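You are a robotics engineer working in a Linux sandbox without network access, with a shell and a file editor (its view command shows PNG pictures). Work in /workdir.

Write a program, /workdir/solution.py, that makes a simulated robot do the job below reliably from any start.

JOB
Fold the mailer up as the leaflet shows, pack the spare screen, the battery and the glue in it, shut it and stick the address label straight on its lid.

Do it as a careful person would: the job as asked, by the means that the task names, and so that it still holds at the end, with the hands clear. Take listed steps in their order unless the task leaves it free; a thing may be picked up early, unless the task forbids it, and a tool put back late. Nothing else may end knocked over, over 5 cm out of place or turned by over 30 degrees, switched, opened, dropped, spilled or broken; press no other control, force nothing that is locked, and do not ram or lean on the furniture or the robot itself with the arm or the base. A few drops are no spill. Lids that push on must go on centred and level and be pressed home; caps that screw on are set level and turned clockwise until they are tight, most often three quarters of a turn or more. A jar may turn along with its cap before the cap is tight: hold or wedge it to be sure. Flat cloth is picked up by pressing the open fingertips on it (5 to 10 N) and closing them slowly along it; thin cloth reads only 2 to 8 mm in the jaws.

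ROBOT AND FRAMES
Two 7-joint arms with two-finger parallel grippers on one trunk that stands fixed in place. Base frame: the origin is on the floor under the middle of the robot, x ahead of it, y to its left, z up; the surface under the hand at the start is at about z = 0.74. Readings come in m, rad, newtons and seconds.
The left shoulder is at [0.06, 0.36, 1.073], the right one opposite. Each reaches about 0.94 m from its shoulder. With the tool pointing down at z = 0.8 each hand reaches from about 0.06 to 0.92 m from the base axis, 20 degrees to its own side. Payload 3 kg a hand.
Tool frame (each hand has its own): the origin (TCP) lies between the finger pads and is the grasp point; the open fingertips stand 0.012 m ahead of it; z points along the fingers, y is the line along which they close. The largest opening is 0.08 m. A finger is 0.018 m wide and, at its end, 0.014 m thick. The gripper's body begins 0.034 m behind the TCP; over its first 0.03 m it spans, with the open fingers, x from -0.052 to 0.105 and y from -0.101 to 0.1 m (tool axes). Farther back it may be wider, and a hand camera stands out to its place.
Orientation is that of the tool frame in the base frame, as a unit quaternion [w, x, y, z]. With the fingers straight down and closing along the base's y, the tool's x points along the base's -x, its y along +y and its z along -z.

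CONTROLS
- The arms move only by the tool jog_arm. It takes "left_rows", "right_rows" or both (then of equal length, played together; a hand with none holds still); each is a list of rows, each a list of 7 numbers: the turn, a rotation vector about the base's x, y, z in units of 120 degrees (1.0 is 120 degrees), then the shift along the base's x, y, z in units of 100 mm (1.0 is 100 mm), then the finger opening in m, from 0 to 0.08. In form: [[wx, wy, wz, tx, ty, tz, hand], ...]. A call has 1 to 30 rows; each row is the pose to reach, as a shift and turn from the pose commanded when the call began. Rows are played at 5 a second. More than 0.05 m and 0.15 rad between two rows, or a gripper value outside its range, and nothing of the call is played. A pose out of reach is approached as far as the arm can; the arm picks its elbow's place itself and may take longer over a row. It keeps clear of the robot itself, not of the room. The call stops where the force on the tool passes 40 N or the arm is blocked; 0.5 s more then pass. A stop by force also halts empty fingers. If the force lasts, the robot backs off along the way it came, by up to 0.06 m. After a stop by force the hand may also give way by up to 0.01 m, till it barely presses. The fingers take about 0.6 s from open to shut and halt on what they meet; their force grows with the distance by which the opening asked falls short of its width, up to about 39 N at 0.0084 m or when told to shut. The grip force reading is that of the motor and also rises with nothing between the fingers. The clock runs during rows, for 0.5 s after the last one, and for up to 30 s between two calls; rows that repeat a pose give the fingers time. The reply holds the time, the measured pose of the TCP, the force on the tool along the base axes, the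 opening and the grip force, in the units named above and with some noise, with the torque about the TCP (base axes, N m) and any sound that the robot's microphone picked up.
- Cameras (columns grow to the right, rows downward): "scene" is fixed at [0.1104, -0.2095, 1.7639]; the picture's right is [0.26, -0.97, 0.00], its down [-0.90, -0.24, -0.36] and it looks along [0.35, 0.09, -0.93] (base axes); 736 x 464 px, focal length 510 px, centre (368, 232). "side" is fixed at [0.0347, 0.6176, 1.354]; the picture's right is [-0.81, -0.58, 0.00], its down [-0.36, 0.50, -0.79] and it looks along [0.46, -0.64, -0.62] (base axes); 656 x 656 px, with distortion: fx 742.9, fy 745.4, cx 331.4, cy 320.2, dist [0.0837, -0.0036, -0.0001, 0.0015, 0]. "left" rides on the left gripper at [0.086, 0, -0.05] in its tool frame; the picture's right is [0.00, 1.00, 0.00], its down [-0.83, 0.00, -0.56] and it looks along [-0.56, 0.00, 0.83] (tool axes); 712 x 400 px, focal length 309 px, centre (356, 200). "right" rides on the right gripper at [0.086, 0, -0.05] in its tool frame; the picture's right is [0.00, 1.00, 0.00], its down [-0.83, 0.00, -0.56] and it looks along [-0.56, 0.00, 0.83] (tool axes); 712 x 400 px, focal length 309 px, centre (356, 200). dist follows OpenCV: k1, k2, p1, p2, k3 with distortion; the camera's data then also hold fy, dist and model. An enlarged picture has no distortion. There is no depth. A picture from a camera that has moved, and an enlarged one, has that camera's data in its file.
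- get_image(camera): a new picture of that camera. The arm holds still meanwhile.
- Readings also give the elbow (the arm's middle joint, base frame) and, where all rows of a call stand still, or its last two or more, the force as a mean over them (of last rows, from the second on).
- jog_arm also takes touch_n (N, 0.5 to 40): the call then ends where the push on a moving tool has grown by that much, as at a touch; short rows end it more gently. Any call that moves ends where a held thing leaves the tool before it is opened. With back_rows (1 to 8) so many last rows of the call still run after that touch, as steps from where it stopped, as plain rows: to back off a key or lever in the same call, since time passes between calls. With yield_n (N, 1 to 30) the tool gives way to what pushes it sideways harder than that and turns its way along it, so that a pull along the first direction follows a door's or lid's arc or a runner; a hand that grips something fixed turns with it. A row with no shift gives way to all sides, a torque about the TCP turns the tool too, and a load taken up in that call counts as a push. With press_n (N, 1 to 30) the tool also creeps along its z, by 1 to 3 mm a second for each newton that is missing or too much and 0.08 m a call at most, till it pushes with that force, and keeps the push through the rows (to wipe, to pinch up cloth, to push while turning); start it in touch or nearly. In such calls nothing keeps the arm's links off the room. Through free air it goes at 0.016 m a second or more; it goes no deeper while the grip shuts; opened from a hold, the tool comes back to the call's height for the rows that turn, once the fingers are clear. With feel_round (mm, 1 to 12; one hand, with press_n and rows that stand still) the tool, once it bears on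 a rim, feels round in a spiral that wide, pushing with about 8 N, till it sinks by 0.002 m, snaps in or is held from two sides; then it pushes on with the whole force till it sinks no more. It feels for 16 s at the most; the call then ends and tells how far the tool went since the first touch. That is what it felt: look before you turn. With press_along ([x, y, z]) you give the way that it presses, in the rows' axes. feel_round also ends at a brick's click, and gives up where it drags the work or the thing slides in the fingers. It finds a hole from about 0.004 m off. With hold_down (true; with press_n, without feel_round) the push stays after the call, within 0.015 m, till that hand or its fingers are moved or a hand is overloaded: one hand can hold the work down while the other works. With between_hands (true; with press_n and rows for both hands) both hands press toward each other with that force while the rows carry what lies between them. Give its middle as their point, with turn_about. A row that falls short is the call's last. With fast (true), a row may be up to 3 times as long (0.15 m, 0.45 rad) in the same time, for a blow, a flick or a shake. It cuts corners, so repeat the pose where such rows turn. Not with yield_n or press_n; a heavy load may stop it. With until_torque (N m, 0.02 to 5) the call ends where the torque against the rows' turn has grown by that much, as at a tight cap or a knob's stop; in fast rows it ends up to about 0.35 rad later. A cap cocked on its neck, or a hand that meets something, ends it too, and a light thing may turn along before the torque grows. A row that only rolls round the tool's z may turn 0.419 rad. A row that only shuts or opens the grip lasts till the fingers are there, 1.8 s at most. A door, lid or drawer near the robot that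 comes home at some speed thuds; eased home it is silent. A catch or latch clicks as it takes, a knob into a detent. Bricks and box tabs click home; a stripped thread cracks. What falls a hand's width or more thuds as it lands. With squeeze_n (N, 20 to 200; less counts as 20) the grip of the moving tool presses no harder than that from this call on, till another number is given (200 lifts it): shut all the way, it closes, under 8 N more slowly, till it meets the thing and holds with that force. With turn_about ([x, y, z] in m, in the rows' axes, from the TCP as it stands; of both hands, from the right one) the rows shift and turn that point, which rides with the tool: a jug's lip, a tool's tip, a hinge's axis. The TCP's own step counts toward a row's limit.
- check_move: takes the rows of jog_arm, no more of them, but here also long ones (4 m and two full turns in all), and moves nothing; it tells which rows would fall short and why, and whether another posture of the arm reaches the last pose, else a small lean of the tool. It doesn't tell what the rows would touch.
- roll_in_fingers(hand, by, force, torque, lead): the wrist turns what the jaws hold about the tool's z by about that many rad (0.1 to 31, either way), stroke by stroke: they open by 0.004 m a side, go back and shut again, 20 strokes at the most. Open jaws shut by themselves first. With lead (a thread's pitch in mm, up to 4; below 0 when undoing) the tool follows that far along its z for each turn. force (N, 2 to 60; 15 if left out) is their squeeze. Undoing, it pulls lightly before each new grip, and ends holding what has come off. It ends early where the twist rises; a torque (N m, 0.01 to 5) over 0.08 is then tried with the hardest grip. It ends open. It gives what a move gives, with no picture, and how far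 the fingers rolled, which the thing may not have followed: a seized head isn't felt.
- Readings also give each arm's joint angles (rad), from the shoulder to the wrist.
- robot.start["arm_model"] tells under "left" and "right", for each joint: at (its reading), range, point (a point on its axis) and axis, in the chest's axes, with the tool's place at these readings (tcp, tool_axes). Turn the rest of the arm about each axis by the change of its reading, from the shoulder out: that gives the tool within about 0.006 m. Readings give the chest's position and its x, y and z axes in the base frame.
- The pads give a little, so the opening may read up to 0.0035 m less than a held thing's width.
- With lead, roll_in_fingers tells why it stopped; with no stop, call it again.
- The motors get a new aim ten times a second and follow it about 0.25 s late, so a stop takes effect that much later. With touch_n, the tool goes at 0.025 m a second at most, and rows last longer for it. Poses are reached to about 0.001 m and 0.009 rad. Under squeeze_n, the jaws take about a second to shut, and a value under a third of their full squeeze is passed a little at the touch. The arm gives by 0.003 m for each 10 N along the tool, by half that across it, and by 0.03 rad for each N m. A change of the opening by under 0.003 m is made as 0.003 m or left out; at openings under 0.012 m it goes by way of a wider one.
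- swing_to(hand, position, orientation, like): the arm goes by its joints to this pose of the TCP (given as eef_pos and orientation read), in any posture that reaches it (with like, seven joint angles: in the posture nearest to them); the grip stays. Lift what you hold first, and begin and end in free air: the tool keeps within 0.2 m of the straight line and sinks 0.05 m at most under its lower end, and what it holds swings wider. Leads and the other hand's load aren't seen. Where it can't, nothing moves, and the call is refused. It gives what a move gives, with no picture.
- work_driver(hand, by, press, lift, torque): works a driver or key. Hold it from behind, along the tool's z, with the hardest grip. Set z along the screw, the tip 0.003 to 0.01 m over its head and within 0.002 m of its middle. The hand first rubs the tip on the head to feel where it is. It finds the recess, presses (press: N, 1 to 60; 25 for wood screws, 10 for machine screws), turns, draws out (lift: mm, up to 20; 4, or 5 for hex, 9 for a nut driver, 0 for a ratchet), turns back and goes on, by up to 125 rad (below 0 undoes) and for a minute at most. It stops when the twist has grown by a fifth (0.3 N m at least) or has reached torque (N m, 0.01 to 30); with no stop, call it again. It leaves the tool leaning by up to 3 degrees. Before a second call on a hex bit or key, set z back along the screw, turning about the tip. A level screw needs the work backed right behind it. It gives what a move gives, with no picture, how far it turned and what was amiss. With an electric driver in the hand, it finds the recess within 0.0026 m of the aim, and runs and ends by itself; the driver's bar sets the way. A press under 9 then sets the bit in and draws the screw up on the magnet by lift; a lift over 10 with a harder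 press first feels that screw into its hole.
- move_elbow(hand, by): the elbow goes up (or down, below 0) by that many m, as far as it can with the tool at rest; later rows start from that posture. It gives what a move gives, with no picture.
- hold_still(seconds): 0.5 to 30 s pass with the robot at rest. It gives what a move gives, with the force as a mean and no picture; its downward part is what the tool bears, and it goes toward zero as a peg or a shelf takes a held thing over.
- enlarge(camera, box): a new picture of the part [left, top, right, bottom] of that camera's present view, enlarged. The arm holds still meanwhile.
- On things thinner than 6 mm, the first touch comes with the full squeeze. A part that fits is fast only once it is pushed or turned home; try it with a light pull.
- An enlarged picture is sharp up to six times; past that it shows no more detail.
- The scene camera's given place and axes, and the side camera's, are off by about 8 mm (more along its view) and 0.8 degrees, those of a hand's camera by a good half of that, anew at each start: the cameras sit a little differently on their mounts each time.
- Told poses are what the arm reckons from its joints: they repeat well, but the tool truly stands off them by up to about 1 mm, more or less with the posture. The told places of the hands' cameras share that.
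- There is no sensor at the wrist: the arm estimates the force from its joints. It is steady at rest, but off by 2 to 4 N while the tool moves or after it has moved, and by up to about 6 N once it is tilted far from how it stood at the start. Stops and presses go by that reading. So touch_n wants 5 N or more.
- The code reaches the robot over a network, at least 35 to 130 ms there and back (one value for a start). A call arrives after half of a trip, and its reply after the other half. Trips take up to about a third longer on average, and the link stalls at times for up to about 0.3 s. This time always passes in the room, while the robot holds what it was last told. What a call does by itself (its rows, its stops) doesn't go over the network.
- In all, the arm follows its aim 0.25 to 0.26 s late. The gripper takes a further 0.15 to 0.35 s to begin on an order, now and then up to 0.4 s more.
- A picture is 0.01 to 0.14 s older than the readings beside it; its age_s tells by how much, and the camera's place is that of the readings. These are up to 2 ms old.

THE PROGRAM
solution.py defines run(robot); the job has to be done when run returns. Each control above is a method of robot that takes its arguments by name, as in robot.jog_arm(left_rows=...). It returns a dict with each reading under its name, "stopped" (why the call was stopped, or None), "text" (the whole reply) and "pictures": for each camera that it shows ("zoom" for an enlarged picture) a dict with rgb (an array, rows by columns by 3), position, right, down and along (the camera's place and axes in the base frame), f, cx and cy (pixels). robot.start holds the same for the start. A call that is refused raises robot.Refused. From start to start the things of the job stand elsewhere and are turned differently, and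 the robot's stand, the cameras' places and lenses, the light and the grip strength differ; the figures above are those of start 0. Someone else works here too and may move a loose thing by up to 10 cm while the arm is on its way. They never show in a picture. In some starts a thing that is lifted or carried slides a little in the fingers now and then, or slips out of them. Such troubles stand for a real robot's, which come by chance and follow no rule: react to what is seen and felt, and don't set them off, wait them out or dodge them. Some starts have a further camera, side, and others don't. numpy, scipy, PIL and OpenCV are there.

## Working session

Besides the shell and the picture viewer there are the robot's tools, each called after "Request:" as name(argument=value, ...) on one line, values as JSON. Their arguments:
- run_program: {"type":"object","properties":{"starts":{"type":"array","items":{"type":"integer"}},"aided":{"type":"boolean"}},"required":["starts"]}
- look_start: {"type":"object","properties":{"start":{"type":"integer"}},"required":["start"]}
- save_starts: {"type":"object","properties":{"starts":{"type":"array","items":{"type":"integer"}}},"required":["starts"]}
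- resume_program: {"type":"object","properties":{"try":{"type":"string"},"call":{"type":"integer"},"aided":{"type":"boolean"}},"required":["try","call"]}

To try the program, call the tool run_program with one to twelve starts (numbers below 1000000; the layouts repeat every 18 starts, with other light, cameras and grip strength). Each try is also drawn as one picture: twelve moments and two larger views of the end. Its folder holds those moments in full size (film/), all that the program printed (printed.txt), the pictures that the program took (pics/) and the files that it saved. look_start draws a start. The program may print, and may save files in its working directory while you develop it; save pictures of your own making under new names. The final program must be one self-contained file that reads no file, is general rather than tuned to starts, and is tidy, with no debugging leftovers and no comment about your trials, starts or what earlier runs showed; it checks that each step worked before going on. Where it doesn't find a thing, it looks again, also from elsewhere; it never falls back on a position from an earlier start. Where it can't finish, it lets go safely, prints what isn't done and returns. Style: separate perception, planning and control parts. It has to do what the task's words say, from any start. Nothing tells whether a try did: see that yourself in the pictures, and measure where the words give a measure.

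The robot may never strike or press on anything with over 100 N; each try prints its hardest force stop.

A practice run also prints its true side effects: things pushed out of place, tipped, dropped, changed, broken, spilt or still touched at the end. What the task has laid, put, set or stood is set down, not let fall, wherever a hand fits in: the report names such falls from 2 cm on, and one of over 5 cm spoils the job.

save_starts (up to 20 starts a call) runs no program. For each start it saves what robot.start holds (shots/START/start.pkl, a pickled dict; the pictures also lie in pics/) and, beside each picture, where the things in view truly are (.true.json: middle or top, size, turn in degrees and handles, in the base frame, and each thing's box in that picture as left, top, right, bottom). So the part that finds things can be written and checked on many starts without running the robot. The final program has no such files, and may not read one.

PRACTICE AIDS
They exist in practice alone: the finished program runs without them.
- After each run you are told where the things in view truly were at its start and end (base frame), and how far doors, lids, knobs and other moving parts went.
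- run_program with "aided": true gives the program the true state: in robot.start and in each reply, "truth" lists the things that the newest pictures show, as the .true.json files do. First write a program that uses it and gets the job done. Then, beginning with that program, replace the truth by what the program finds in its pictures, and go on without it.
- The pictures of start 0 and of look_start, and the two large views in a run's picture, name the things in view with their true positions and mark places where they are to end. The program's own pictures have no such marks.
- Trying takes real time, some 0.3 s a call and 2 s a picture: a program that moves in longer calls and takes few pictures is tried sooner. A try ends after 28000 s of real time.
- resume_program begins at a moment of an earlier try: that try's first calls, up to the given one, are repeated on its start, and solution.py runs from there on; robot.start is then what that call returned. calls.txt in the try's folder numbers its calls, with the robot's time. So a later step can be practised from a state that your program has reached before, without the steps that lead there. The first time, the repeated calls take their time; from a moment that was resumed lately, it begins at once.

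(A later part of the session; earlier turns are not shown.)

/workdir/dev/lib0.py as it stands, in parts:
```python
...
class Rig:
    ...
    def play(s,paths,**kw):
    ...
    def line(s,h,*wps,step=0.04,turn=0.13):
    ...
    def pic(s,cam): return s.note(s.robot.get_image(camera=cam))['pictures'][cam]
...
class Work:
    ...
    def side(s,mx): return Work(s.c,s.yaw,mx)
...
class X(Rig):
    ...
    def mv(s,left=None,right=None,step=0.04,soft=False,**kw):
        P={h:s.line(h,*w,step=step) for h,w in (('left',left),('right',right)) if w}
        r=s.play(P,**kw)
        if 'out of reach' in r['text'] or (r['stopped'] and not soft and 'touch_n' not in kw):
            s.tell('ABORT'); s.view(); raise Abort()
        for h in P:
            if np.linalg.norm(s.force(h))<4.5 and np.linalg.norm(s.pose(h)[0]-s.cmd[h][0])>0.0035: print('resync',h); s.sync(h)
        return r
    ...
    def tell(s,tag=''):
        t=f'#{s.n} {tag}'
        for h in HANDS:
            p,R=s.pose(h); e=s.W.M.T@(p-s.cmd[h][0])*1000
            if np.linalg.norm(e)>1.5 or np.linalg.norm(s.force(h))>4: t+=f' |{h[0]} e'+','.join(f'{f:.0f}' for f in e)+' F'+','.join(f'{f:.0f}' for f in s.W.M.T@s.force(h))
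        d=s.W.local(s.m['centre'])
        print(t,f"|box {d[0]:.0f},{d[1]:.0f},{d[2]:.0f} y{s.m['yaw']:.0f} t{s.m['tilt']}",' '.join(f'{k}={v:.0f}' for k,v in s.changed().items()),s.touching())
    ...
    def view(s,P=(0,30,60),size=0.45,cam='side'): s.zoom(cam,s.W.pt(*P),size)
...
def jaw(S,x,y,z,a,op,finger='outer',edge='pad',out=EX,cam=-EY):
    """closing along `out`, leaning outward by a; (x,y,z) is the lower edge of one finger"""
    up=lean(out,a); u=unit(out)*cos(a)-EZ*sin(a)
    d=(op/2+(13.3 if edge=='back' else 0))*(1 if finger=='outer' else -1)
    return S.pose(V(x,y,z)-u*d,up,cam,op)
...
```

```bash
cd /workdir; cat dev/model.py; cat mk.sh last.sh off.py
```

```text
# ---- blank and hand model (mm, mailer frame)
def _rect(x0,x1,y0,y1): return [(x0,y0),(x1,y0),(x1,y1),(x0,y1)]
PANELS={'base':(None,None,None,_rect(-88,88,-49,49)),
 'F':('base',(0,-49),(-1,0),_rect(-86.5,86.5,-113,-49)),
 'B':('base',(0,49),(1,0),_rect(-86.5,86.5,49,114)),
 'LID':('B',(0,114),(1,0),_rect(-78.5,78.5,114,208.5)),
 'T':('LID',(0,208.5),(1,0),[(-73,208.5),(73,208.5),(73,248),(67,261),(52,267.5),(-52,267.5),(-67,261),(-73,248)])}
_EAR=[(85,52.6),(126,52.6),(130,57),(130,97),(106,112),(85,113)]
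for _k,_s in (('L',-1),('R',1)):
    _m=lambda P,sy=1:[(x*_s,y*sy) for x,y in P]
    PANELS[_k+'ow']=('base',(88.4*_s,0),(0,-_s),_m(_rect(88.4,153.1,-50.5,50.5)))
    PANELS[_k+'top']=(_k+'ow',(153.1*_s,0),(0,-_s),_m(_rect(153.1,160.1,-47.5,47.5)))
    PANELS[_k+'iw']=(_k+'top',(160.1*_s,0),(0,-_s),_m([(160.1,-47),(222.5,-43),(222.5,-9.5),(225.5,-9.5),(225.5,9.5),(222.5,9.5),(222.5,43),(160.1,47)]))
    PANELS[_k+'fe']=('F',(85*_s,0),(0,-_s),_m(_EAR,-1))
    PANELS[_k+'be']=('B',(85*_s,0),(0,-_s),_m(_EAR))
    PANELS[_k+'wing']=('LID',(77*_s,0),(0,-_s),_m([(77,118),(90,120),(105,129),(120,142),(134,158),(134,184),(77,204)]))
def _cloud(P,d=4.0):
    import cv2
    P=np.array(P,float); out=[]
    for a,b in zip(P,np.roll(P,-1,0)):
        n=int(np.linalg.norm(b-a)/2)+1; out+=[a+(b-a)*k/n for k in range(n)]
    C=P.astype('f4').reshape(-1,1,2)
    out+=[(x,y) for x in np.arange(P[:,0].min(),P[:,0].max(),d) for y in np.arange(P[:,1].min(),P[:,1].max(),d) if cv2.pointPolygonTest(C,(float(x),float(y)),False)>0]
    out=np.array(out); return np.c_[out,np.full(len(out),1.5)]
CLOUD={k:_cloud(v[3]) for k,v in PANELS.items()}
def frames(A):
    T={'base':(np.eye(3),np.zeros(3))}
    for k,(par,p,ax,_) in PANELS.items():
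        if par:
            R=rotv(np.radians(A.get(k,0))*V(*ax,0)); p=V(*p,1.5); Rp,tp=T[par]
            T[k]=(Rp@R,Rp@(p-R@p)+tp)
    return T
def spot(A,k,x,y,z=1.5):
    R,t=frames(A)[k]; return R@V(x,y,z)+t
def _box(q,lo,hi):
    d=np.maximum(lo-q,q-hi); return np.linalg.norm(np.maximum(d,0),axis=1)+np.minimum(d.max(1),0)
def hand_sdf(q,op):
    """q: (x, y, height above the tips) in tool axes"""
    x,y,h=q.T; o=np.ones(len(q)); ay=np.abs(y); S=np.c_[x,ay,h]
    w=15+9*np.clip((h-46)/70,0,1)
    return {'finger':_box(S,np.c_[-9*o,op/2*o,0*o],np.c_[9*o,op/2+np.clip(13.3+0.334*h,13.3,26),48*o]),
      'slab':_box(S,np.c_[-w,-o*100,46*o],np.c_[w,100*o,116*o]),
      'box':_box(S,V(-52,-25,52),V(-20,25,92)),
      'cam':np.minimum(_box(S,V(73,-22,57),V(105,22,92)),_box(S,V(20,-22,78),V(90,22,100))),
      'wrist':_box(np.c_[np.hypot(x,y),h],V(-55,116),V(55,260))}
def local_pose(W,p,R):
    """tips centre (mm) and tool axes in the work frame"""
    return W.local(p+0.012*R[:,2]),W.M.T@R
def clearance(W,pose,A):
    tip,R=local_pose(W,pose[0],pose[1]); out={}
    for k,(Rk,t) in frames(A).items():
        q=(CLOUD[k]@Rk.T+t-tip)@R*V(1,1,-1)
        for part,d in hand_sdf(q,pose[2]*1000).items(): out[part,k]=d.min()-1.5
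    for part,P in hand_pts(pose[2]*1000).items(): out[part,'table']=((P*V(1,1,-1))@R.T+tip)[:,2].min()
    return out
_HP={}
def hand_pts(op):
    op=round(op)
    if op not in _HP:
        def grid(lo,hi):
            G=np.stack(np.meshgrid(*[np.linspace(a,b,max(2,int((b-a)/9)+2)) for a,b in zip(lo,hi)]),-1).reshape(-1,3)
            return G[((G==lo)|(G==hi)).any(1)]
        f=grid(V(-9,0,0),V(9,13.3,46)); f[:,1]=op/2+f[:,1]/13.3*np.clip(13.3+0.334*f[:,2],13.3,26)
        s=grid(V(-15,-100,46),V(15,100,116)); s[:,0]*=1+0.6*(s[:,2]-46)/70
        _HP[op]={'finger':np.r_[f,f*V(1,-1,1)],'slab':s,'box':grid(V(-52,-25,52),V(-20,25,92)),'cam':grid(V(73,-22,57),V(105,22,92)),
          'wrist':np.array([(55*cos(a),55*sin(a),h) for a in range(0,360,15) for h in range(116,261,12)])}
    return _HP[op]
def hand_gap(W,a,b):
    ta,Ra=local_pose(W,a[0],a[1]); tb,Rb=local_pose(W,b[0],b[1]); out={}
    for part,P in hand_pts(a[2]*1000).items():
        q=((P*V(1,1,-1))@Ra.T+ta-tb)@Rb*V(1,1,-1)
        for other,d in hand_sdf(q,b[2]*1000).items(): out[part,other]=d.min()
    return out
def near(D,lim=4,fingers=True):
    return ' '.join(f'{a}/{b}:{d:.0f}' for (a,b),d in sorted(D.items(),key=lambda t:t[1]) if d<lim and (fingers or a!='finger'))
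def arm_balls(model,q,side):
    R=np.eye(3); t=np.zeros(3); P=[]; Ax=[]
    for p,a,d in zip(np.array(model['point']),np.array(model['axis']),np.array(q)-model['at']):
        P.append(R@p+t); Ax.append(R@a); Rj=rotv(a*d); t=t+R@(p-Rj@p); R=R@Rj
    tcp=R@np.array(model['tcp'])+t; up=unit(P[6]-tcp); w=P[5]; f=Ax[4]*np.sign(Ax[4]@(P[3]-w)); s=-Ax[5]*side
    caps={'elbow':(P[3]-Ax[3]*0.06,P[3]+Ax[3]*0.06,0.06),'fore':(w+f*0.36,w+f*0.2,0.06),'blade':(w+f*0.2+s*0.06,w+s*0.085,0.042),
          'l6':(w+s*0.05,w-s*0.0,0.055),'l7':(tcp+up*0.11,tcp+up*0.25,0.047)}
    out={k:(np.linspace(a,b,9),r) for k,(a,b,r) in caps.items()}
    y=R@np.array(model['tool_axes'])[1]
    out['hand']=(np.linspace(tcp+up*0.07-y*0.075,tcp+up*0.07+y*0.075,9),0.03)
    return out
def arm_gap(models,r):
    a,b=(arm_balls(models[h],r[h+'_joint angles'],s) for h,s in (('left',1),('right',-1)))
    return {(i,j):1000*(np.linalg.norm(A[:,None]-B,axis=2).min()-ra-rb) for i,(A,ra) in a.items() for j,(B,rb) in b.items() if not i==j=='hand'}
def touch_gap(W,pose,A,k):
    tip,R=local_pose(W,pose[0],pose[1]); Rk,t=frames(A)[k]
    return hand_sdf((CLOUD[k]@Rk.T+t-tip)@R*V(1,1,-1),pose[2]*1000)['finger'].min()-1.5
def corner(S,p,up,cam,op,fy,fx):
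    """the tips' point (fx toward the camera, fy along EZ x cam) at p"""
    up=unit(up); c=unit(cam-up*(up@cam)); return S.pose(V(*p)-c*fx-np.cross(up,c)*fy,up,c,op)
def az(a): return V(cos(a),sin(a),0)
def back_ear(S,A,th,r=36,back=0):
    p=spot({**A,'Rbe':th},'Rbe',85+r,49+15,-back)
    return corner(S,p,lean(EX,30),EX,80,40,-8.5)
def back_ear2(S,x,y,z): return corner(S,(x,y,z),V(0.4,-0.55,1),az(-90),0,-13.3,0)
BACK2=((140,45,30),(125,35,30),(112,26,31),(100,21,33),(86,19,35),(73,21,37),(65,25,38))
def front_ear(S,A,th,r=36,back=0):
    z=np.interp(th,(15,55,120),(19,25,33))
    p=spot({**A,'Rfe':th},'Rfe',85+r,-49-z,-back)
    return corner(S,p,V(0.4,-0.33,1),-EY,0,-13.3,np.interp(th,(80,100),(-8.5,8.5)))
def pushed(W,pose,A,k,lo=0):
    for th in range(int(lo),150,2):
        if contact(W,pose,{**A,k:th},k)[0]>=0: return th
def contact(W,pose,A,k):
    tip,R=local_pose(W,pose[0],pose[1]); Rk,t=frames(A)[k]
    d=hand_sdf((CLOUD[k]@Rk.T+t-tip)@R*V(1,1,-1),pose[2]*1000)['finger']-1.5; i=d.argmin()
    return d[i].round(),(np.abs(CLOUD[k][i,:2])-(85,49)).round()
#!/bin/bash
cd /workdir; cat dev/lib0.py dev/model.py dev/$1.py > solution.py; python3 -m py_compile solution.py
#!/bin/bash
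R=$(ls -d /workdir/runs/* | tail -1); echo $R; sed "s/box \[[^]]*\] //" $R/log.txt; tail -15 $R/printed.txt
tail -1 $R/calls.txt
import builtins
exec(open('/workdir/dev/lib0.py').read().replace("open('log.txt','w',buffering=1)","None")); exec(open('/workdir/dev/model.py').read())
print=builtins.print
W=Work((0.45,0.05),-np.pi/2)
```

```bash
cd /workdir; for f in z1 z2 z3 z5 z6 z7 x4; do echo "=== $f"; cat dev/$f.py; done
```

```text
=== z1
def main(robot):
    g=X(robot,14); W=g.W
    Fr=lambda y,z,a=2.5,op=80,x=22: jaw(W,x,y,z,a,op,out=-EY,cam=EX)
    Tu=lambda y,z,a=2.5,op=80,x=0: jaw(W,x,y,z,a,op,out=EY,cam=-EX)
    bstop=lambda y,z,a=0: nose(W,0,y,z,a,60,out=EY,camera=-1)
    fstop=lambda y,z,a=0: nose(W,0,y,z,a,60,out=-EY,camera=1)
    g.mv(left=[g.up('left',60)],right=[g.up('right',60)])
    g.mv(right=[Fr(-125,130,20)]); g.mv(left=[bstop(270,130)])
    g.mv(left=[bstop(270,6)],right=[Fr(-121,8)]); g.mv(left=[bstop(270,-4)],step=0.003); g.tell('ready')
    g.mv(right=[Fr(-117.5,0.7),Fr(-101,0.7)],step=0.003); g.tell('preload')
    tilt=lambda z: np.degrees(np.arcsin((3.5-z)/(80 if z<3.5 else 93)))
    def af(t,pre):
        z=0.5+(64-pre)*sin(t); return Fr(-49+3-(67-pre)*cos(t),z,max(-10,tilt(z)))
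    g.mv(right=[af(*q) for q in ((4,12),(8,12),(13,12),(18,11))]); g.tell('lifted')
    g.mv(right=[af(*q) for q in ((24,10),(30,10),(37,10),(44,10),(50,10))]); g.tell('lifted')
    g.mv(right=[af(*q) for q in ((45,2),(33,-3),(20,-6))]+[Fr(-125,20,10),Fr(-125,60,10)],step=0.02); g.tell('released')
    g.mv(right=[fstop(-125,60),fstop(-116,6)]); g.mv(left=[bstop(275,60),Tu(285,60,15),Tu(275,8)]); g.mv(right=[fstop(-111,4)]); g.tell('ready')
    g.mv(left=[Tu(272,0.5),Tu(254,-0.5)],step=0.003); g.tell('preload')
    def at(t,pre): return Tu(208.5-3+(62-pre)*cos(t),-0.5+(59-pre)*sin(t))
    g.mv(left=[at(*q) for q in ((4,13),(8,13),(13,13),(18,12))]); g.tell('lifted')
    g.mv(left=[at(*q) for q in ((24,11),(30,10),(37,9),(44,8),(50,8))]); g.tell('lifted')
    g.mv(left=[at(*q) for q in ((45,2),(33,-3),(20,-6))]+[Tu(280,20,10),Tu(280,60,10)],step=0.02); g.tell('released')
    W=g.locate()
    g.mv(left=[bstop(275,60),bstop(270,8),bstop(265,6)]); g.mv(right=[fstop(-125,60),Fr(-125,60,20),Fr(-120,8,20)]); g.tell('ready')
    def arc(th,a=20):
        c=spot({'F':th},'F',0,-113,0)+V(0,3,0); t=max(th,90-a); return Fr(c[1]+11*cos(t),max(6,c[2]-11*sin(t)),a)
    t0=g.A['F']
    for a,b in ((t0-3,50),(50,90),(90,141)):
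        g.mv(right=[arc(t) for t in np.arange(a,b,7)]+[arc(b)],step=0.02); g.tell(b)
    g.wait(15)
    g.mv(right=[arc(t) for t in np.arange(132,60,-7)]); g.tell('released')
    g.mv(right=[g.up('right',60)],left=[bstop(280,60)]); g.tell('done')
    W=g.locate()
    hold=lambda z: nose(W,178,0,z+17*sin(15),15,60,out=EX,camera=1)
    g.mv(right=[hold(110),hold(8)]); g.mv(right=[hold(-4)],step=0.003); g.tell('hold')
    g.mv(left=[Tu(285,60,35),Tu(280,12,35)])
    T0=g.A['T']
    def arc(th):
        l=np.clip(0.8*th,0,11); A={'B':th,'LID':l,'T':T0+0.35*l}; a=np.interp(th,(0,40),(35,20))
        c=spot(A,'T',0,267.5,0); t=max(sum(A.values()),90-a); return Tu(c[1]-11*cos(t),max(9,c[2]-11*sin(t)),a)
    for a,b in ((-2,10),(10,30),(30,60),(60,90),(90,120),(120,140)):
        g.mv(left=[arc(t) for t in np.arange(a,b,5)]+[arc(b)]); g.tell(b)
    g.view((0,0,60),0.5); g.wait(15); g.tell('held')
    g.mv(left=[arc(t) for t in np.arange(132,50,-7)]); g.tell('released')
    g.mv(left=[g.up('left',60)]); g.tell('done'); g.view((0,30,80),0.5)
=== z2
def main(robot):
    g=X(robot,14); W=g.W; g.A.update(F=15)
    Fr=lambda y,z,a=2.5,op=80,x=22: jaw(W,x,y,z,a,op,out=-EY,cam=EX)
    Tu=lambda y,z,a=2.5,op=80,x=0: jaw(W,x,y,z,a,op,out=EY,cam=-EX)
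    bstop=lambda y,z,a=0: nose(W,0,y,z,a,60,out=EY,camera=-1)
    fstop=lambda y,z,a=0: nose(W,0,y,z,a,60,out=-EY,camera=1)
    g.cmd['left'][2]=0.08; g.cmd['right'][2]=0.06
    g.mv(left=[Tu(270,0.5),Tu(264,0),Tu(253,-3)],step=0.003); g.tell('preload')
    tilt=lambda z: np.degrees(np.arcsin((3.5-z)/(80 if z<3.5 else 93)))
    def at(t,pre):
        z=0.5+(59-pre)*sin(t); return Tu(208.5-3+(62-pre)*cos(t),z-3.5,max(-10,tilt(z)))
    g.mv(left=[at(*q) for q in ((4,14),(8,14),(13,14),(18,13))]); g.tell('lifted')
    g.mv(left=[at(*q) for q in ((24,12),(30,11),(37,10),(44,9))]); g.tell('lifted')
    g.mv(left=[at(*q) for q in ((42,2),(33,-3),(20,-6))]+[Tu(280,20,10),Tu(280,60,10)],step=0.02); g.tell('released')
    W=g.locate()
    g.mv(left=[bstop(275,60),bstop(270,8),bstop(265,6)]); g.mv(right=[fstop(-125,60),Fr(-125,60,20),Fr(-120,8,20)]); g.tell('ready')
    def arc(th,a=20):
        c=spot({'F':th},'F',0,-113,0)+V(0,3,0); t=max(th,90-a); return Fr(c[1]+11*cos(t),max(6,c[2]-11*sin(t)),a)
    t0=g.A['F']
    for a,b in ((t0-3,50),(50,90),(90,141)):
        g.mv(right=[arc(t) for t in np.arange(a,b,7)]+[arc(b)],step=0.02); g.tell(b)
    g.wait(15)
    g.mv(right=[arc(t) for t in np.arange(132,60,-7)]); g.tell('released')
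    g.mv(right=[g.up('right',60)],left=[bstop(280,60)]); g.tell('done')
    W=g.locate()
    hold=lambda z: nose(W,178,0,z+17*sin(15),15,60,out=EX,camera=1)
    g.mv(right=[hold(110),hold(8)]); g.mv(right=[hold(-4)],step=0.003); g.tell('hold')
    g.mv(left=[Tu(280,60,22),Tu(276,7,22)])
    T0=g.A['T']
    def arc(th):
        l=np.clip(0.8*th,0,8); A={'B':th,'LID':l,'T':T0+0.35*l}; a=22
        c=spot(A,'T',0,267.5,0); t=max(sum(A.values()),90-a); return Tu(c[1]-12*cos(t),max(7,c[2]-12*sin(t)),a)
    for a,b in ((-2,10),(10,30),(30,60),(60,90),(90,120),(120,140)):
        g.mv(left=[arc(t) for t in np.arange(a,b,5)]+[arc(b)]); g.tell(b)
    g.view((0,0,60),0.5); g.wait(15); g.tell('held')
    g.mv(left=[arc(t) for t in np.arange(132,50,-7)]); g.tell('released')
    g.mv(left=[g.up('left',60)]); g.tell('done'); g.view((0,30,80),0.5)
=== z3
def main(robot):
    g=X(robot,14); W=g.W; g.A.update(F=84,B=80,T=15)
    for side,mx,h,o in (('L',-1,'left','right'),('R',1,'right','left')):
        if side=='R': W=g.locate()
        S=W.side(mx); O=W.side(-mx); A=dict(F=84,B=80)
        hold=lambda z: nose(O,178,0,z+17*sin(15),15,60,out=EX,camera=1)
        if side=='R':
            g.mv(right=[nose(S,178,0,20,15,60),nose(S,200,0,100,15,60)])
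            g.mv(left=[hold(110),hold(8)]); g.mv(left=[hold(-4)],step=0.003)
        go=lambda *P,**k: g.mv(**{h:list(P)},**k)
        shift=lambda P,*d: (P[0]+S.dir(*d)/1000,P[1],P[2])
        if side=='L': go(g.up(h,40),shift(front_ear(S,A,-15),60,60,240))
        go(shift(front_ear(S,A,-15),30,0,90),front_ear(S,A,-15))
        for ths in ((0,15,30,45),(60,75,90),(105,120,132)):
            go(*[front_ear(S,A,t) for t in ths],step=0.012); g.tell(ths)
        g.wait(15)
        go(*[front_ear(S,A,t) for t in (120,100,80,60)],step=0.012); g.tell('released')
        P=back_ear(S,A,-12)
        go(shift(front_ear(S,A,60),40,0,40),shift(P,55,0,45),shift(P,30,0,3),P); g.tell('behind')
        for ths in ((0,10,20,30),(45,55,64)):
            go(*[back_ear(S,A,t) for t in ths],step=0.012); g.tell(ths)
        g.wait(12)
        go(*[back_ear(S,A,t) for t in (50,35,20)],shift(back_ear(S,A,20),40,0,20),step=0.02); g.tell('released')
        go(back_ear2(S,175,45,45),back_ear2(S,*BACK2[0]))
        for qs in (BACK2[1:3],BACK2[3:5],BACK2[5:]):
            go(*[back_ear2(S,*q) for q in qs],step=0.012); g.tell(qs[-1])
        g.wait(15)
        go(*[back_ear2(S,*q) for q in BACK2[-2:1:-1]],back_ear2(S,150,20,60),back_ear2(S,190,10,120),step=0.02); g.tell('released')
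    g.view((0,0,60),0.45)
=== z5
def main(robot):
    g=X(robot,14); W=g.W; g.A.update(F=77,B=72,T=15)
    for side,mx,h,o in (('R',1,'right','left'),):
        if side=='R': W=g.locate()
        S=W.side(mx); O=W.side(-mx); A=dict(F=80,B=76)
        hold=lambda z: nose(O,178,0,z+17*sin(15),15,60,out=EX,camera=1)
        if side=='R':
            g.mv(right=[nose(S,178,0,20,15,60),nose(S,200,0,100,15,60)])
            g.mv(left=[hold(110),hold(8)]); g.mv(left=[hold(-4)],step=0.003)
        go=lambda *P,**k: g.mv(**{h:list(P)},**k)
        shift=lambda P,*d: (P[0]+S.dir(*d)/1000,P[1],P[2])
        if side=='L': go(g.up(h,40),shift(front_ear(S,A,-15),60,60,240))
        go(shift(front_ear(S,A,-15),30,0,90),front_ear(S,A,-15))
        for ths in ((0,15,30,45),(60,75,90),(105,120,132)):
            go(*[front_ear(S,A,t) for t in ths],step=0.012); g.tell(ths)
        g.wait(15)
        go(*[front_ear(S,A,t) for t in (120,100,80,60)],step=0.012); g.tell('released')
        P=back_ear(S,A,-12)
        go(shift(front_ear(S,A,60),40,0,40),shift(P,55,0,45),shift(P,30,0,3),P); g.tell('behind')
        for ths in ((0,10,20,30),(45,55,64)):
            go(*[back_ear(S,A,t) for t in ths],step=0.012); g.tell(ths)
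        g.wait(12)
        go(*[back_ear(S,A,t) for t in (50,35,20)],shift(back_ear(S,A,20),40,0,20),step=0.02); g.tell('released')
        go(back_ear2(S,175,45,45),back_ear2(S,*BACK2[0]))
        for qs in (BACK2[1:3],BACK2[3:5],BACK2[5:]):
            go(*[back_ear2(S,*q) for q in qs],step=0.012); g.tell(qs[-1])
        g.wait(15)
        go(*[back_ear2(S,*q) for q in BACK2[-2:1:-1]],back_ear2(S,150,20,60),back_ear2(S,190,10,120),step=0.02); g.tell('released')
    g.mv(left=[hold(20),shift(hold(110),-30,0,0)]); g.view((0,0,60),0.45)
=== z6
def main(robot):
    g=X(robot,14); W=g.W; L,R=W.side(-1),W.side(1); Y=-3; g.A.update(F=78,B=75,T=15,Lfe=77,Rfe=78,Lbe=73,Rbe=74)
    def both(f,**k): g.mv(left=f(L),right=f(R),**k)
    both(lambda S:[jaw(S,235,Y,120,4,54),jaw(S,233,Y,8,4,54)])
    both(lambda S:[jaw(S,228,Y,0.3,4,54),jaw(S,224,Y,0,4,54),jaw(S,217.5,Y,-1,4,54)],step=0.003); g.tell('preload')
    arc=lambda S,t,pre: jaw(S,156.5+(66.5-pre)*cos(t),Y,-1+(66.5-pre)*sin(t),4,54)
    for ts in ((3,7,11,16,21),(26,31,36,41,46,51)):
        both(lambda S:[arc(S,t,6) for t in ts]); g.tell(ts)
    both(lambda S:[arc(S,45,0),arc(S,35,-3),arc(S,20,-7),jaw(S,245,Y,30,10,22)],step=0.02); g.tell('released'); g.need(Liw=15,Riw=15)
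    E=lambda S,x,z,a,op: jaw(S,x,Y,z,a,op,'inner','back')
    both(lambda S:[E(S,245,50,19,0),E(S,225,12,19,0)]); g.tell('ready')
    for pts in (((205,20,19,0),(190,40,19,0)),((170,58,19,0),(150,72,19,0)),((125,85,25,10),(100,95,35,25)),((75,97,42,40),(55,95,45,46))):
        both(lambda S:[E(S,*q) for q in pts],step=0.012); g.tell(pts[-1])
    P=lambda S,x,z,a,op: jaw(S,x,Y,z,a,op)
    both(lambda S:[P(S,91,48,42,46)],step=0.012); g.tell('two point')
    g.mv(left=[P(L,93,50,55,50)],step=0.012); g.tell('left back')
    for q in ((91,38,32,42),(90.5,30,20,38),(90.5,28,10,30),(90.5,28,0,22),(90.5,28,0,14),(90.5,28,0,9),(90.5,24,0,9),(90.5,21,0,9),(90.5,18,0,9),(90.5,15,0,9)):
        g.mv(right=[P(R,*q)],step=0.008); g.tell((q,g.last['right_opening'],g.last['right_gripper_force']))
    g.pic('right')
    g.mv(right=[P(R,100,25,0,30),P(R,100,120,0,30)]); g.tell('released'); g.pic('right'); g.view()
=== z7
def main(robot):
    g=X(robot,14); W=g.W; L,R=W.side(-1),W.side(1); Y=-3; g.A.update(F=78,B=75,T=15,Lfe=77,Rfe=78,Lbe=73,Rbe=74)
    def both(f,**k): g.mv(left=f(L),right=f(R),**k)
    E=lambda S,x,z,a,op: jaw(S,x,Y,z,a,op,'inner','back')
    for pts in (((219,24,27,0),(209,39,35,0),(194,52,42,0),(178,62,45,0)),((157,76,45,0),(131,87,45,0)),((103,91,42,0),(74,91,38,0)),((66,92,36,20),(57,93,36,44))):
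        both(lambda S:[E(S,*q) for q in pts],step=0.012); g.tell(pts[-1])
    P=lambda S,x,z,a,op: jaw(S,x,Y,z,a,op)
    both(lambda S:[P(S,93,50,42,46)],step=0.012); g.tell('two point')
    g.mv(left=[P(L,93,50,55,50)],step=0.012); g.tell('left back')
    for q in ((91,38,32,42),(90.5,32,20,38),(90.5,30,10,30),(90.5,30,0,22),(90.5,30,0,14),(90.5,30,0,9),(90.5,25,0,9),(90.5,21,0,9),(90.5,18,0,9),(90.5,15,0,9)):
        g.mv(right=[P(R,*q)],step=0.008); g.tell((q,g.last['right_opening'],g.last['right_gripper_force']))
    g.pic('right')
    g.mv(right=[P(R,100,25,0,30),P(R,100,120,0,30)]); g.tell('released'); g.pic('right'); g.view()
=== x4
def main(robot):
    g=X(robot,14); W=g.W; L,R=W.side(-1),W.side(1); Y=-10
    def both(f,**k): g.mv(left=f(L),right=f(R),**k)
    E=lambda S,x,z,a,op: jaw(S,x,Y,z,a,op,'inner','back')
    both(lambda S:[E(S,250,110,10,0)])
    both(lambda S:[E(S,235,50,19,0),E(S,225,12,19,0)]); g.tell('ready')
    for pts in (((205,20,19,0),(190,40,19,0)),((170,58,19,0),(150,72,19,0)),((125,85,25,10),(100,95,35,25)),((75,97,42,40),(55,95,45,46))):
        both(lambda S:[E(S,*q) for q in pts],step=0.012); g.tell(pts[-1])
    g.view()
    P=lambda S,x,z,a,op: jaw(S,x,Y,z,a,op)
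    both(lambda S:[P(S,91,48,42,46)],step=0.012); g.tell('two point')
    g.mv(left=[P(L,93,50,55,50)],step=0.012); g.tell('left back')
    for q in ((91,38,32,42),(90.5,30,20,38),(90.5,26,10,30),(90.5,25,0,22),(90.5,25,0,14),(90.5,25,0,8),(90.5,21,0,8),(90.5,18,0,8),(90.5,15,0,8)):
        g.mv(right=[P(R,*q)],step=0.008); g.tell(q); print('   op',g.last['right_opening'])
    g.view()
    g.mv(right=[P(R,100,25,0,30),P(R,100,120,0,30)]); g.tell('released'); g.view()
```

```bash
cd /workdir; ls start0/pics runs/065* runs/065*/pics; cat runs/065*/log.txt | cut -c1-220; cat mont.py; cat shots/14/pics/*scene.true.json | head -c 3000
```

```text
runs/065_start14:
calls.txt
film
film.png
log.txt
pics
printed.txt
solution.py

runs/065_start14/pics:
139_zoom.json
139_zoom.png

start0/pics:
000_left.json
000_left.png
000_right.json
000_right.png
000_scene.json
000_scene.png
000_side.json
000_side.png
#2 (178, 62, 45, 0) |l e-0,0,0 F-4,-0,1 |box 1,1,1 y-86 t0 Liw=47 Riw=49 Ltop=12 Rtop=12 Low=9 Row=9 Lfe=77 Rfe=78 Rbe=74 Lbe=73 F=78 B=75 T=15 [l Liw:0] [r Riw:-0]
#3 (131, 87, 45, 0) |box 1,-0,1 y-86 t0 Liw=68 Riw=69 Low=30 Row=30 [l Liw:1] [r Riw:0]
#4 (74, 91, 38, 0) |l e0,-0,1 F-2,-3,3 |box 1,-0,1 y-86 t0 Liw=86 Riw=88 Low=63 Row=63 Lfe=80 Rfe=80 Rbe=78 Lbe=78 B=71 [l Liw:0] [r Riw:0]
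#5 (57, 93, 36, 44) |l e-4,1,5 F-9,-4,14 |r e3,0,6 F6,-6,16 |box 1,1,1 y-86 t0 Liw=108 Riw=107 Low=37 Row=40 Lfe=66 Rfe=68 Rbe=74 Lbe=73 F=76 [l Liw:-1] [r Riw:-1]
STOP 6 stopped in row 1 (right hand): the force on the tool passed its limit at 52 N (the readings are from after the stop); the commanded pose is now the measured one
#6 ABORT |l e0,0,0 F-5,-0,8 |r e0,0,0 F4,0,7 |box 1,3,1 y-87 t0 Liw=111 Riw=110 Ltop=10 Rtop=10 [l Liw:-0] [r Riw:-1]
import sys,glob
from PIL import Image,ImageDraw
# mont.py out cols width files...
out,cols,w=sys.argv[1],int(sys.argv[2]),int(sys.argv[3]); fs=sys.argv[4:]
ims=[Image.open(f).convert('RGB') for f in fs]
ims=[im.resize((w,int(im.height*w/im.width)),Image.LANCZOS) for im in ims]
rows=[ims[i:i+cols] for i in range(0,len(ims),cols)]
M=Image.new('RGB',(w*cols,sum(max(i.height for i in r) for r in rows)));y=0;k=0
for r in rows:
    for j,im in enumerate(r):
        ImageDraw.Draw(im).text((3,3),fs[k].split('/')[-1][:-4],fill=(255,255,0));k+=1
        M.paste(im,(j*w,y))
    y+=max(i.height for i in r)
M.save(out)
{"time_s": 0.0, "things": [{"name": "mailer", "centre": [0.449, 0.106, 0.741], "size": [0.176, 0.098, 0.003], "yaw": -86.0, "tilt": 0, "foot_top_z": [0.74, 0.743], "box": [260, 230, 359, 327]}, {"name": "spare screen", "centre": [0.583, 0.398, 0.748], "size": [0.132, 0.058, 0.016], "yaw": -55.0, "tilt": 0, "foot_top_z": [0.74, 0.756], "box": [230, 114, 298, 154]}, {"name": "mailer inside", "top": [0.453, 0.106, 0.743], "size": [0.132, 0.071], "yaw": -86.0}, {"name": "battery", "centre": [0.48, 0.523, 0.748], "size": [0.085, 0.048, 0.016], "yaw": -6.0, "tilt": 0, "foot_top_z": [0.74, 0.756], "box": [165, 107, 213, 146]}, {"name": "glue", "centre": [0.7, 0.265, 0.749], "size": [0.115, 0.024, 0.018], "yaw": -145.0, "tilt": 0, "foot_top_z":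 [0.74, 0.758], "box": [336, 114, 359, 169]}, {"name": "address label", "centre": [0.588, -0.326, 0.815], "size": [0.06, 0.085, 0.0], "yaw": -82.0, "tilt": 0, "foot_top_z": [0.814, 0.816], "box": [501, 363, 556, 424]}, {"name": "mailer left inner wall", "centre": [0.435, 0.297, 0.741], "handles": [[0.433, 0.321, 0.741]], "moves": "turns", "axis": [1.0, 0.07, 0.0], "pivot": [0.437, 0.265, 0.741], "now": -0.0, "shut_open": [90.0, 0.0], "box": [216, 190, 269, 241]}, {"name": "label feeder", "centre": [0.628, -0.32, 0.777], "size": [0.12, 0.118, 0.075], "yaw": -82.0, "tilt": 0, "foot_top_z": [0.74, 0.815], "box": [490, 337, 586, 420]}, {"name": "mailer right lid wing", "centre": [0.616, 0.017, 0.741], "handles": [[0.627, -0.007, 0.741]], "moves": "turns", "axis": [-1.0, -0.07, 0.0], "pivot": [0.614, 0.04, 0.741], "now": 0.0, "shut_open": [90.0, 0.0], "box": [378, 239, 399, 267]}, {"name": "mailer left wall top", "centre": [0.437, 0.262, 0.741], "moves": "turns", "axis": [1.0, 0.07, 0.0], "pivot": [0.437, 0.258, 0.741], "now": -0.0, "shut_open": [90.0, 0.0], "box": [237, 209, 271, 243]}, {"name": "mailer right back ear", "centre": [0.536, 0.005, 0.741], "handles": [[0.534, -0.01, 0.741]], "moves": "turns", "axis": [-1.0, -0.07, 0.0], "pivot": [0.537, 0.027, 0.741], "now": 0.0, "shut_open": [90.0, 0.0], "box": [360, 265, 391, 301]}, {"name": "mailer left outer wall", "centre": [0.44, 0.226, 0.741], "moves": "turns", "axis": [1.0, 0.07, 0.0], "pivot": [0.442, 0.194, 0.741], "now": -0.0, "shut_open": [90.0, 0.0], "box": [237, 209, 295, 266]}, {"name": "mailer right inner wall", "centre": [0.463, -0.086, 0.741], "handles": [[0.464, -0.11, 0.741]], "moves": "turns", "axis": [-1.0, -0.07, 0.0], "pivot": [0.46, -0.054, 0.741], "now": -0.0, "shut_open": [90.0, 0.0], "box": [353, 315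, 388, 371]}, {"name": "mailer left back ear", "centre": [0.521, 0.217, 0.741], "handles": [[0.516, 0.233, 0.741]], "moves": "turns", "axis": [1.0, 0.07, 0.0], "pivot": [0.524, 0.196, 0.741], "now": 0.0, "shut_open": [90.0, 0.0], "box": [283, 201, 318, 230]}, {"name": "mailer right wall top", "centre": [0.46, -0.051, 0.741], "moves": "turns", "axis": [-1.0, -0.07, 0.0], "pivot": [0.46, -0.047, 0.741], "now": -0.0, "shut_open": [90.0, 0.0], "box": [35
```

View /workdir/start0/pics/000_side.png

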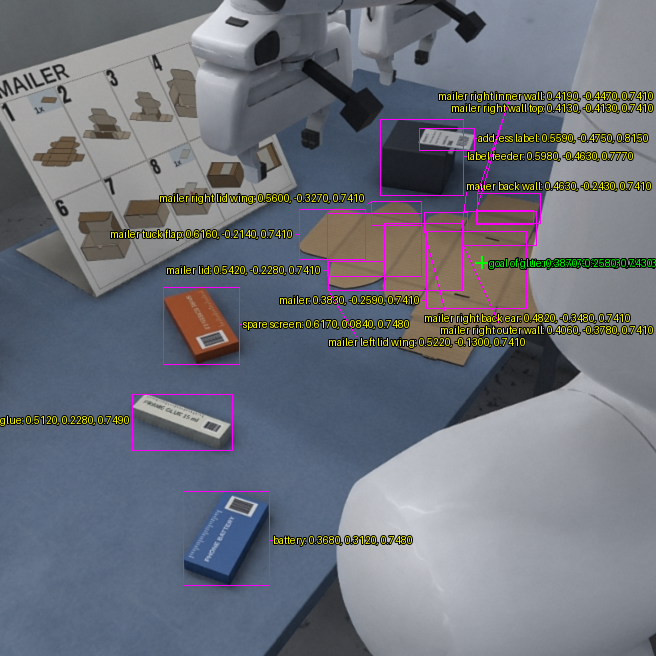

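```bash
cd /workdir; cat > dev/z8.py <<'EOF'
def main(robot):
    g=X(robot,14); W=g.W; L,R=W.side(-1),W.side(1); Y=-3; g.A.update(F=78,B=75,T=15,Lfe=77,Rfe=78,Lbe=73,Rbe=74)
    def both(f,**k): g.mv(left=f(L),right=f(R),**k)
    E=lambda S,x,z,a,op: jaw(S,x,Y,z,a,op,'inner','back')
    P=lambda S,x,z,a,op: jaw(S,x,Y,z,a,op)
    for pts in (((219,24,27,0),(209,39,35,0),(194,52,42,0),(178,62,45,0)),((157,76,45,25),(132,86,45,50))):
        both(lambda S:[E(S,*q) for q in pts],step=0.012); g.tell(pts[-1])
    for q in ((148,43,45,50),(122,44,45,50),(105,46,45,50),(91,48,45,48)):
        both(lambda S:[P(S,*q)],step=0.012); g.tell(q)
    g.view()
    g.mv(left=[P(L,91,50,55,50)],step=0.012); g.tell('left back')
    for q in ((91,38,32,42),(90.5,32,20,38),(90.5,30,10,30),(90.5,30,0,22),(90.5,30,0,14),(90.5,30,0,9),(90.5,25,0,9),(90.5,21,0,9),(90.5,18,0,9),(90.5,15,0,9)):
        g.mv(right=[P(R,*q)],step=0.008); g.tell((q,g.last['right_opening'],g.last['right_gripper_force']))
    g.pic('right')
    g.mv(right=[P(R,100,25,0,30),P(R,100,120,0,30)]); g.tell('released'); g.pic('right'); g.view()
EOF
./mk.sh z8
```

```text
(no output)
```

Request:
resume_program(try="063_start14", call=95, aided=true)

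```text
start 14: the program ran to its end; ended at 314 s after 14 calls; force stops 0; side effects: order mailer right side is still touched; order mailer right inner is still touched; order mailer left side is still touched; order mailer left inner is still touched; picture: runs/066_start14/film.png
truly, at the start (base frame, m): mailer middle [0.449, 0.106, 0.741], turned -86.0 degrees; spare screen middle [0.583, 0.398, 0.748], turned -55.0 degrees; mailer inside top [0.453, 0.106, 0.743], turned -86.0 degrees; battery middle [0.48, 0.523, 0.748], turned -6.0 degrees; glue middle [0.7, 0.265, 0.749], turned -145.0 degrees; address label middle [0.588, -0.326, 0.815], turned -82.0 degrees; mailer left inner wall middle [0.435, 0.297, 0.741], turned to -0.0 degrees (shut 90.0, open 0.0); label feeder middle [0.628, -0.32, 0.777], turned -82.0 degrees; mailer right lid wing middle [0.616, 0.017, 0.741], turned to 0.0 degrees (shut 90.0, open 0.0); mailer left wall top middle [0.437, 0.262, 0.741], turned to -0.0 degrees (shut 90.0, open 0.0); mailer right back ear middle [0.536, 0.005, 0.741], turned to 0.0 degrees (shut 90.0, open 0.0); mailer left outer wall middle [0.44, 0.226, 0.741], turned to -0.0 degrees (shut 90.0, open 0.0); mailer right inner wall middle [0.463, -0.086, 0.741], turned to -0.0 degrees (shut 90.0, open 0.0); mailer left back ear middle [0.521, 0.217, 0.741], turned to 0.0 degrees (shut 90.0, open 0.0); mailer right wall top middle [0.46, -0.051, 0.741], turned to -0.0 degrees (shut 90.0, open 0.0); mailer right outer wall middle [0.457, -0.015, 0.741], turned to -0.0 degrees (shut 90.0, open 0.0)
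truly, at the end (base frame, m): mailer middle [0.455, 0.075, 0.741], turned -86.0 degrees; spare screen middle [0.583, 0.398, 0.748], turned -55.0 degrees; mailer inside top [0.459, 0.075, 0.743], turned -86.0 degrees; battery middle [0.48, 0.523, 0.748], turned -6.0 degrees; glue middle [0.7, 0.265, 0.749], turned -145.0 degrees; address label middle [0.588, -0.326, 0.815], turned -82.0 degrees; mailer right inner wall middle [0.46, 0.001, 0.782], turned to 125.2 degrees (shut 90.0, open 0.0); mailer left wall top middle [0.449, 0.168, 0.81], turned to 4.1 degrees (shut 90.0, open 0.0); mailer right outer wall middle [0.461, -0.013, 0.774], turned to 90.4 degrees (shut 90.0, open 0.0); mailer left inner wall middle [0.451, 0.14, 0.829], turned to 59.9 degrees (shut 90.0, open 0.0); mailer right wall top middle [0.461, -0.011, 0.809], turned to 35.5 degrees (shut 90.0, open 0.0); mailer right front ear middle [0.424, -0.013, 0.777], turned to 89.9 degrees (shut 90.0, open 0.0); mailer left outer wall middle [0.449, 0.165, 0.774], turned to 85.8 degrees (shut 90.0, open 0.0); mailer right back ear middle [0.501, -0.007, 0.778], turned to 90.0 degrees (shut 90.0, open 0.0); mailer left front ear middle [0.413, 0.158, 0.777], turned to 88.0 degrees (shut 90.0, open 0.0); mailer left back ear middle [0.489, 0.163, 0.778], turned to 87.6 degrees (shut 90.0, open 0.0)
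truly, parts that move: mailer left inner wall turns from 90 (shut) to 0 (open) degrees: -0 at the start, -0 to 87.3 on the way, 59.9 at the end; mailer right lid wing turns from 90 (shut) to 0 (open) degrees: 0 at the start, 0 to 0 on the way, 0 at the end; mailer left wall top turns from 90 (shut) to 0 (open) degrees: -0 at the start, -0 to 13.7 on the way, 4.1 at the end; mailer right back ear turns from 90 (shut) to 0 (open) degrees: 0 at the start, 0 to 90 on the way, 90 at the end; mailer left outer wall turns from 90 (shut) to 0 (open) degrees: -0 at the start, -0 to 87.2 on the way, 85.8 at the end; mailer right inner wall turns from 90 (shut) to 0 (open) degrees: -0 at the start, -0 to 132.8 on the way, 125.2 at the end; mailer left back ear turns from 90 (shut) to 0 (open) degrees: 0 at the start, 0 to 88.2 on the way, 87.6 at the end; mailer right wall top turns from 90 (shut) to 0 (open) degrees: -0 at the start, -0 to 35.5 on the way, 35.5 at the end
```

```bash
cd /workdir; ./last.sh
```

```text
/workdir/runs/066_start14
#2 (178, 62, 45, 0) |l e-1,-0,0 F-4,-1,2 |box 1,1,1 y-86 t0 Liw=46 Riw=48 Ltop=12 Rtop=12 Low=9 Row=9 Lfe=77 Rfe=78 Rbe=74 Lbe=73 F=78 B=75 T=15 [l Liw:0] [r Riw:-0]
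#3 (132, 86, 45, 50) |box 1,1,1 y-86 t0 Liw=68 Riw=69 Ltop=14 Rtop=14 Low=29 Row=30 [l Liw:1] [r Riw:0]
#4 (148, 43, 45, 50) |l e-0,-0,0 F-2,-2,3 |box 1,1,1 y-86 t0 Liw=81 Riw=81 Low=42 Row=43 [l Liw:0] [r Riw:0]
#5 (122, 44, 45, 50) |l e-0,0,1 F-2,-3,3 |box 1,1,1 y-86 t0 Liw=87 Riw=89 Ltop=12 Rtop=12 Low=58 Row=59 Lfe=79 Rbe=76 Lbe=76 B=72 [l Liw:0] [r Riw:0]
#6 (105, 46, 45, 50) |box 1,1,2 y-86 t0 Liw=86 Riw=85 Ltop=10 Rtop=9 Low=70 Row=71 Lfe=82 Rfe=83 Rbe=81 Lbe=81 B=70 [l Low:-0 Liw:1] [r Row:-0 Riw:1]
#7 (91, 48, 45, 48) |box 1,1,1 y-86 t0 Liw=74 Riw=72 Ltop=6 Rtop=6 Low=87 Row=89 Lfe=88 Rfe=89 Rbe=89 Lbe=88 F=76 [l Low:0 Liw:0] [r Row:-0 Riw:1]
#9 left back |box 1,1,1 y-86 t0 Liw=60 Ltop=4 [l Low:-0 Liw:1] [r Row:0 Riw:1]
#10 ((91, 38, 32, 42), 0.0418, 0.7) |r e0,0,1 F1,-2,4 |box 1,1,1 y-86 t0 Riw=102 Rtop=11 [l Low:-0 Liw:1] [r Row:1 Riw:1]
#11 ((90.5, 32, 20, 38), 0.0391, 0.5) |box 0,1,1 y-86 t0 Riw=123 Rtop=9 [l Low:-0 Liw:0] [r Riw:0 Row:1]
#12 ((90.5, 30, 10, 30), 0.0281, 2.6) |r e1,1,2 F-0,-0,3 |box 1,1,1 y-86 t0 Riw=133 Rtop=15 [l Low:0 Liw:0] [r Row:-0 Riw:0]
STOP 13 stopped in row 2 (right hand): the held thing left the tool; the commanded pose is now the measured one
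#13 ABORT |box 1,1,1 y-86 t0 Riw=125 Rtop=36 [l Low:-0 Liw:1] [r Riw:0 Row:0 Rtop:0]
109 314.1 s enlarge
```

```bash
cd /workdir; python3 mont.py /tmp/m.png 2 600 runs/066*/pics/*.png; tail -8 runs/066*/calls.txt
```

```text
102 306.9 s jog_arm
103 307.1 s enlarge
104 308.1 s jog_arm
105 309.6 s jog_arm
106 311.2 s jog_arm
107 312.4 s jog_arm
108 313.9 s jog_arm
109 314.1 s enlarge
```

View /tmp/m.png

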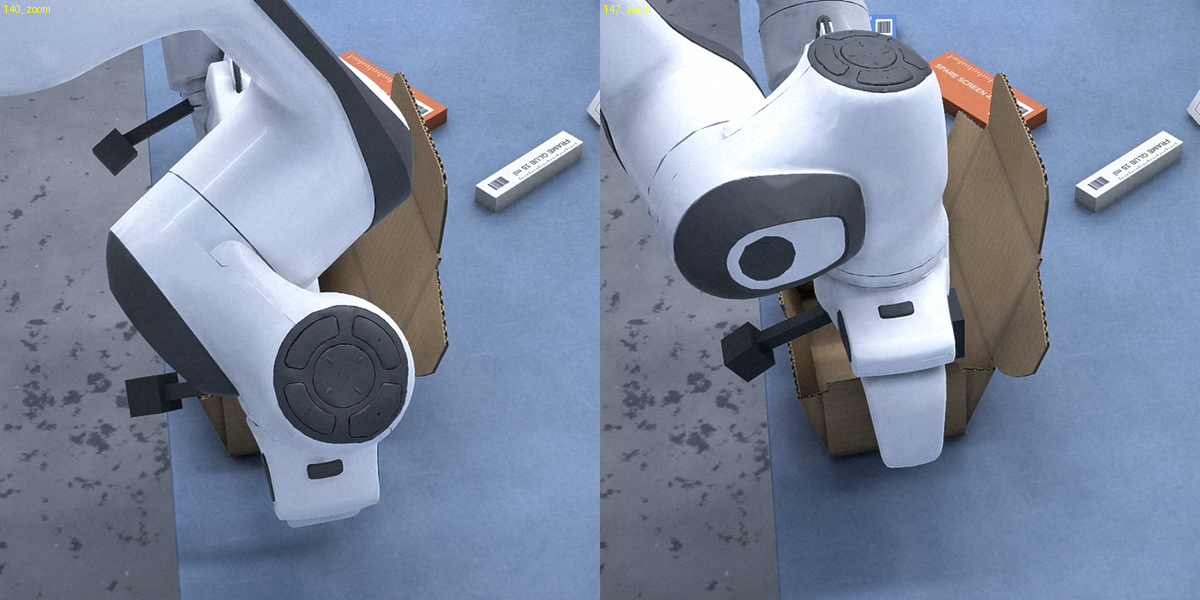

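```bash
cd /workdir; python3 - <<'EOF'
s=open('dev/lib0.py').read()
s=s.replace("""        r=s.play(P,**kw)
        if 'out of reach'""","""        r=s.play(P,**kw)
        for _ in range(4):
            if not (r['stopped'] and 'left the tool' in r['stopped']): break
            r=s.play({h:s.line(h,p[-1],step=step) for h,p in P.items()},**kw)
        if 'out of reach'""")
open('dev/lib0.py','w').write(s)
EOF
cat > dev/z9.py <<'EOF'
def main(robot):
    g=X(robot,14); W=g.W; L,R=W.side(-1),W.side(1); Y=-3; g.A.update(F=78,B=70,T=15)
    P=lambda S,x,z,a,op: jaw(S,x,Y,z,a,op)
    g.cmd['right']=list(P(R,90.5,30,10,30))
    for q in ((90.5,30,0,22),(90.5,30,0,18),(90.5,30,0,14),(90.5,30,0,9),(90.5,25,0,9),(90.5,21,0,9),(90.5,18,0,9),(90.5,15,0,9)):
        g.mv(right=[P(R,*q)],step=0.008); g.tell((q,g.last['right_opening'],g.last['right_gripper_force']))
    g.pic('right')
    g.mv(right=[P(R,100,25,0,30),P(R,100,120,0,30)]); g.tell('released'); g.pic('right'); g.view()
EOF
./mk.sh z9
```

```text
(no output)
```

Request:
resume_program(try="066_start14", call=107, aided=true)

```text
start 14: the program ran to its end; ended at 330 s after 18 calls; force stops 0; side effects: order mailer right side is still touched; order mailer right inner is still touched; order mailer left inner is still touched; picture: runs/067_start14/film.png
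truly, at the start (base frame, m): mailer middle [0.449, 0.106, 0.741], turned -86.0 degrees; spare screen middle [0.583, 0.398, 0.748], turned -55.0 degrees; mailer inside top [0.453, 0.106, 0.743], turned -86.0 degrees; battery middle [0.48, 0.523, 0.748], turned -6.0 degrees; glue middle [0.7, 0.265, 0.749], turned -145.0 degrees; address label middle [0.588, -0.326, 0.815], turned -82.0 degrees; mailer left inner wall middle [0.435, 0.297, 0.741], turned to -0.0 degrees (shut 90.0, open 0.0); label feeder middle [0.628, -0.32, 0.777], turned -82.0 degrees; mailer right lid wing middle [0.616, 0.017, 0.741], turned to 0.0 degrees (shut 90.0, open 0.0); mailer left wall top middle [0.437, 0.262, 0.741], turned to -0.0 degrees (shut 90.0, open 0.0); mailer right back ear middle [0.536, 0.005, 0.741], turned to 0.0 degrees (shut 90.0, open 0.0); mailer left outer wall middle [0.44, 0.226, 0.741], turned to -0.0 degrees (shut 90.0, open 0.0); mailer right inner wall middle [0.463, -0.086, 0.741], turned to -0.0 degrees (shut 90.0, open 0.0); mailer left back ear middle [0.521, 0.217, 0.741], turned to 0.0 degrees (shut 90.0, open 0.0); mailer right wall top middle [0.46, -0.051, 0.741], turned to -0.0 degrees (shut 90.0, open 0.0); mailer right outer wall middle [0.457, -0.015, 0.741], turned to -0.0 degrees (shut 90.0, open 0.0)
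truly, at the end (base frame, m): mailer middle [0.459, 0.037, 0.788], turned -86.0 degrees; spare screen middle [0.583, 0.398, 0.748], turned -55.0 degrees; mailer inside top [0.463, 0.038, 0.789], turned -86.0 degrees; battery middle [0.48, 0.523, 0.748], turned -6.0 degrees; glue middle [0.7, 0.265, 0.749], turned -145.0 degrees; address label middle [0.588, -0.326, 0.815], turned -82.0 degrees; mailer right outer wall middle [0.463, -0.022, 0.862], turned to 88.3 degrees (shut 90.0, open 0.0); mailer right inner wall middle [0.461, 0.003, 0.861], turned to 106.4 degrees (shut 90.0, open 0.0); mailer right wall top middle [0.462, -0.002, 0.892], turned to 39.3 degrees (shut 90.0, open 0.0); mailer left inner wall middle [0.452, 0.14, 0.825], turned to 63.5 degrees (shut 90.0, open 0.0); mailer left wall top middle [0.451, 0.154, 0.795], turned to 5.2 degrees (shut 90.0, open 0.0); mailer right front ear middle [0.426, -0.019, 0.863], turned to 88.8 degrees (shut 90.0, open 0.0); mailer right back ear middle [0.502, -0.014, 0.863], turned to 88.7 degrees (shut 90.0, open 0.0); mailer left outer wall middle [0.452, 0.132, 0.767], turned to 83.1 degrees (shut 90.0, open 0.0); mailer left front ear middle [0.416, 0.126, 0.773], turned to 87.0 degrees (shut 90.0, open 0.0); mailer left back ear middle [0.492, 0.132, 0.773], turned to 86.4 degrees (shut 90.0, open 0.0)
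truly, parts that move: mailer left inner wall turns from 90 (shut) to 0 (open) degrees: -0 at the start, -0 to 87.3 on the way, 63.5 at the end; mailer right lid wing turns from 90 (shut) to 0 (open) degrees: 0 at the start, 0 to 0 on the way, 0 at the end; mailer left wall top turns from 90 (shut) to 0 (open) degrees: -0 at the start, -0 to 13.7 on the way, 5.2 at the end; mailer right back ear turns from 90 (shut) to 0 (open) degrees: 0 at the start, 0 to 90.1 on the way, 88.7 at the end; mailer left outer wall turns from 90 (shut) to 0 (open) degrees: -0 at the start, -0 to 87.2 on the way, 83.1 at the end; mailer right inner wall turns from 90 (shut) to 0 (open) degrees: -0 at the start, -0 to 132.8 on the way, 106.4 at the end; mailer left back ear turns from 90 (shut) to 0 (open) degrees: 0 at the start, 0 to 88.2 on the way, 86.4 at the end; mailer right wall top turns from 90 (shut) to 0 (open) degrees: -0 at the start, -0 to 58.5 on the way, 39.3 at the end
```

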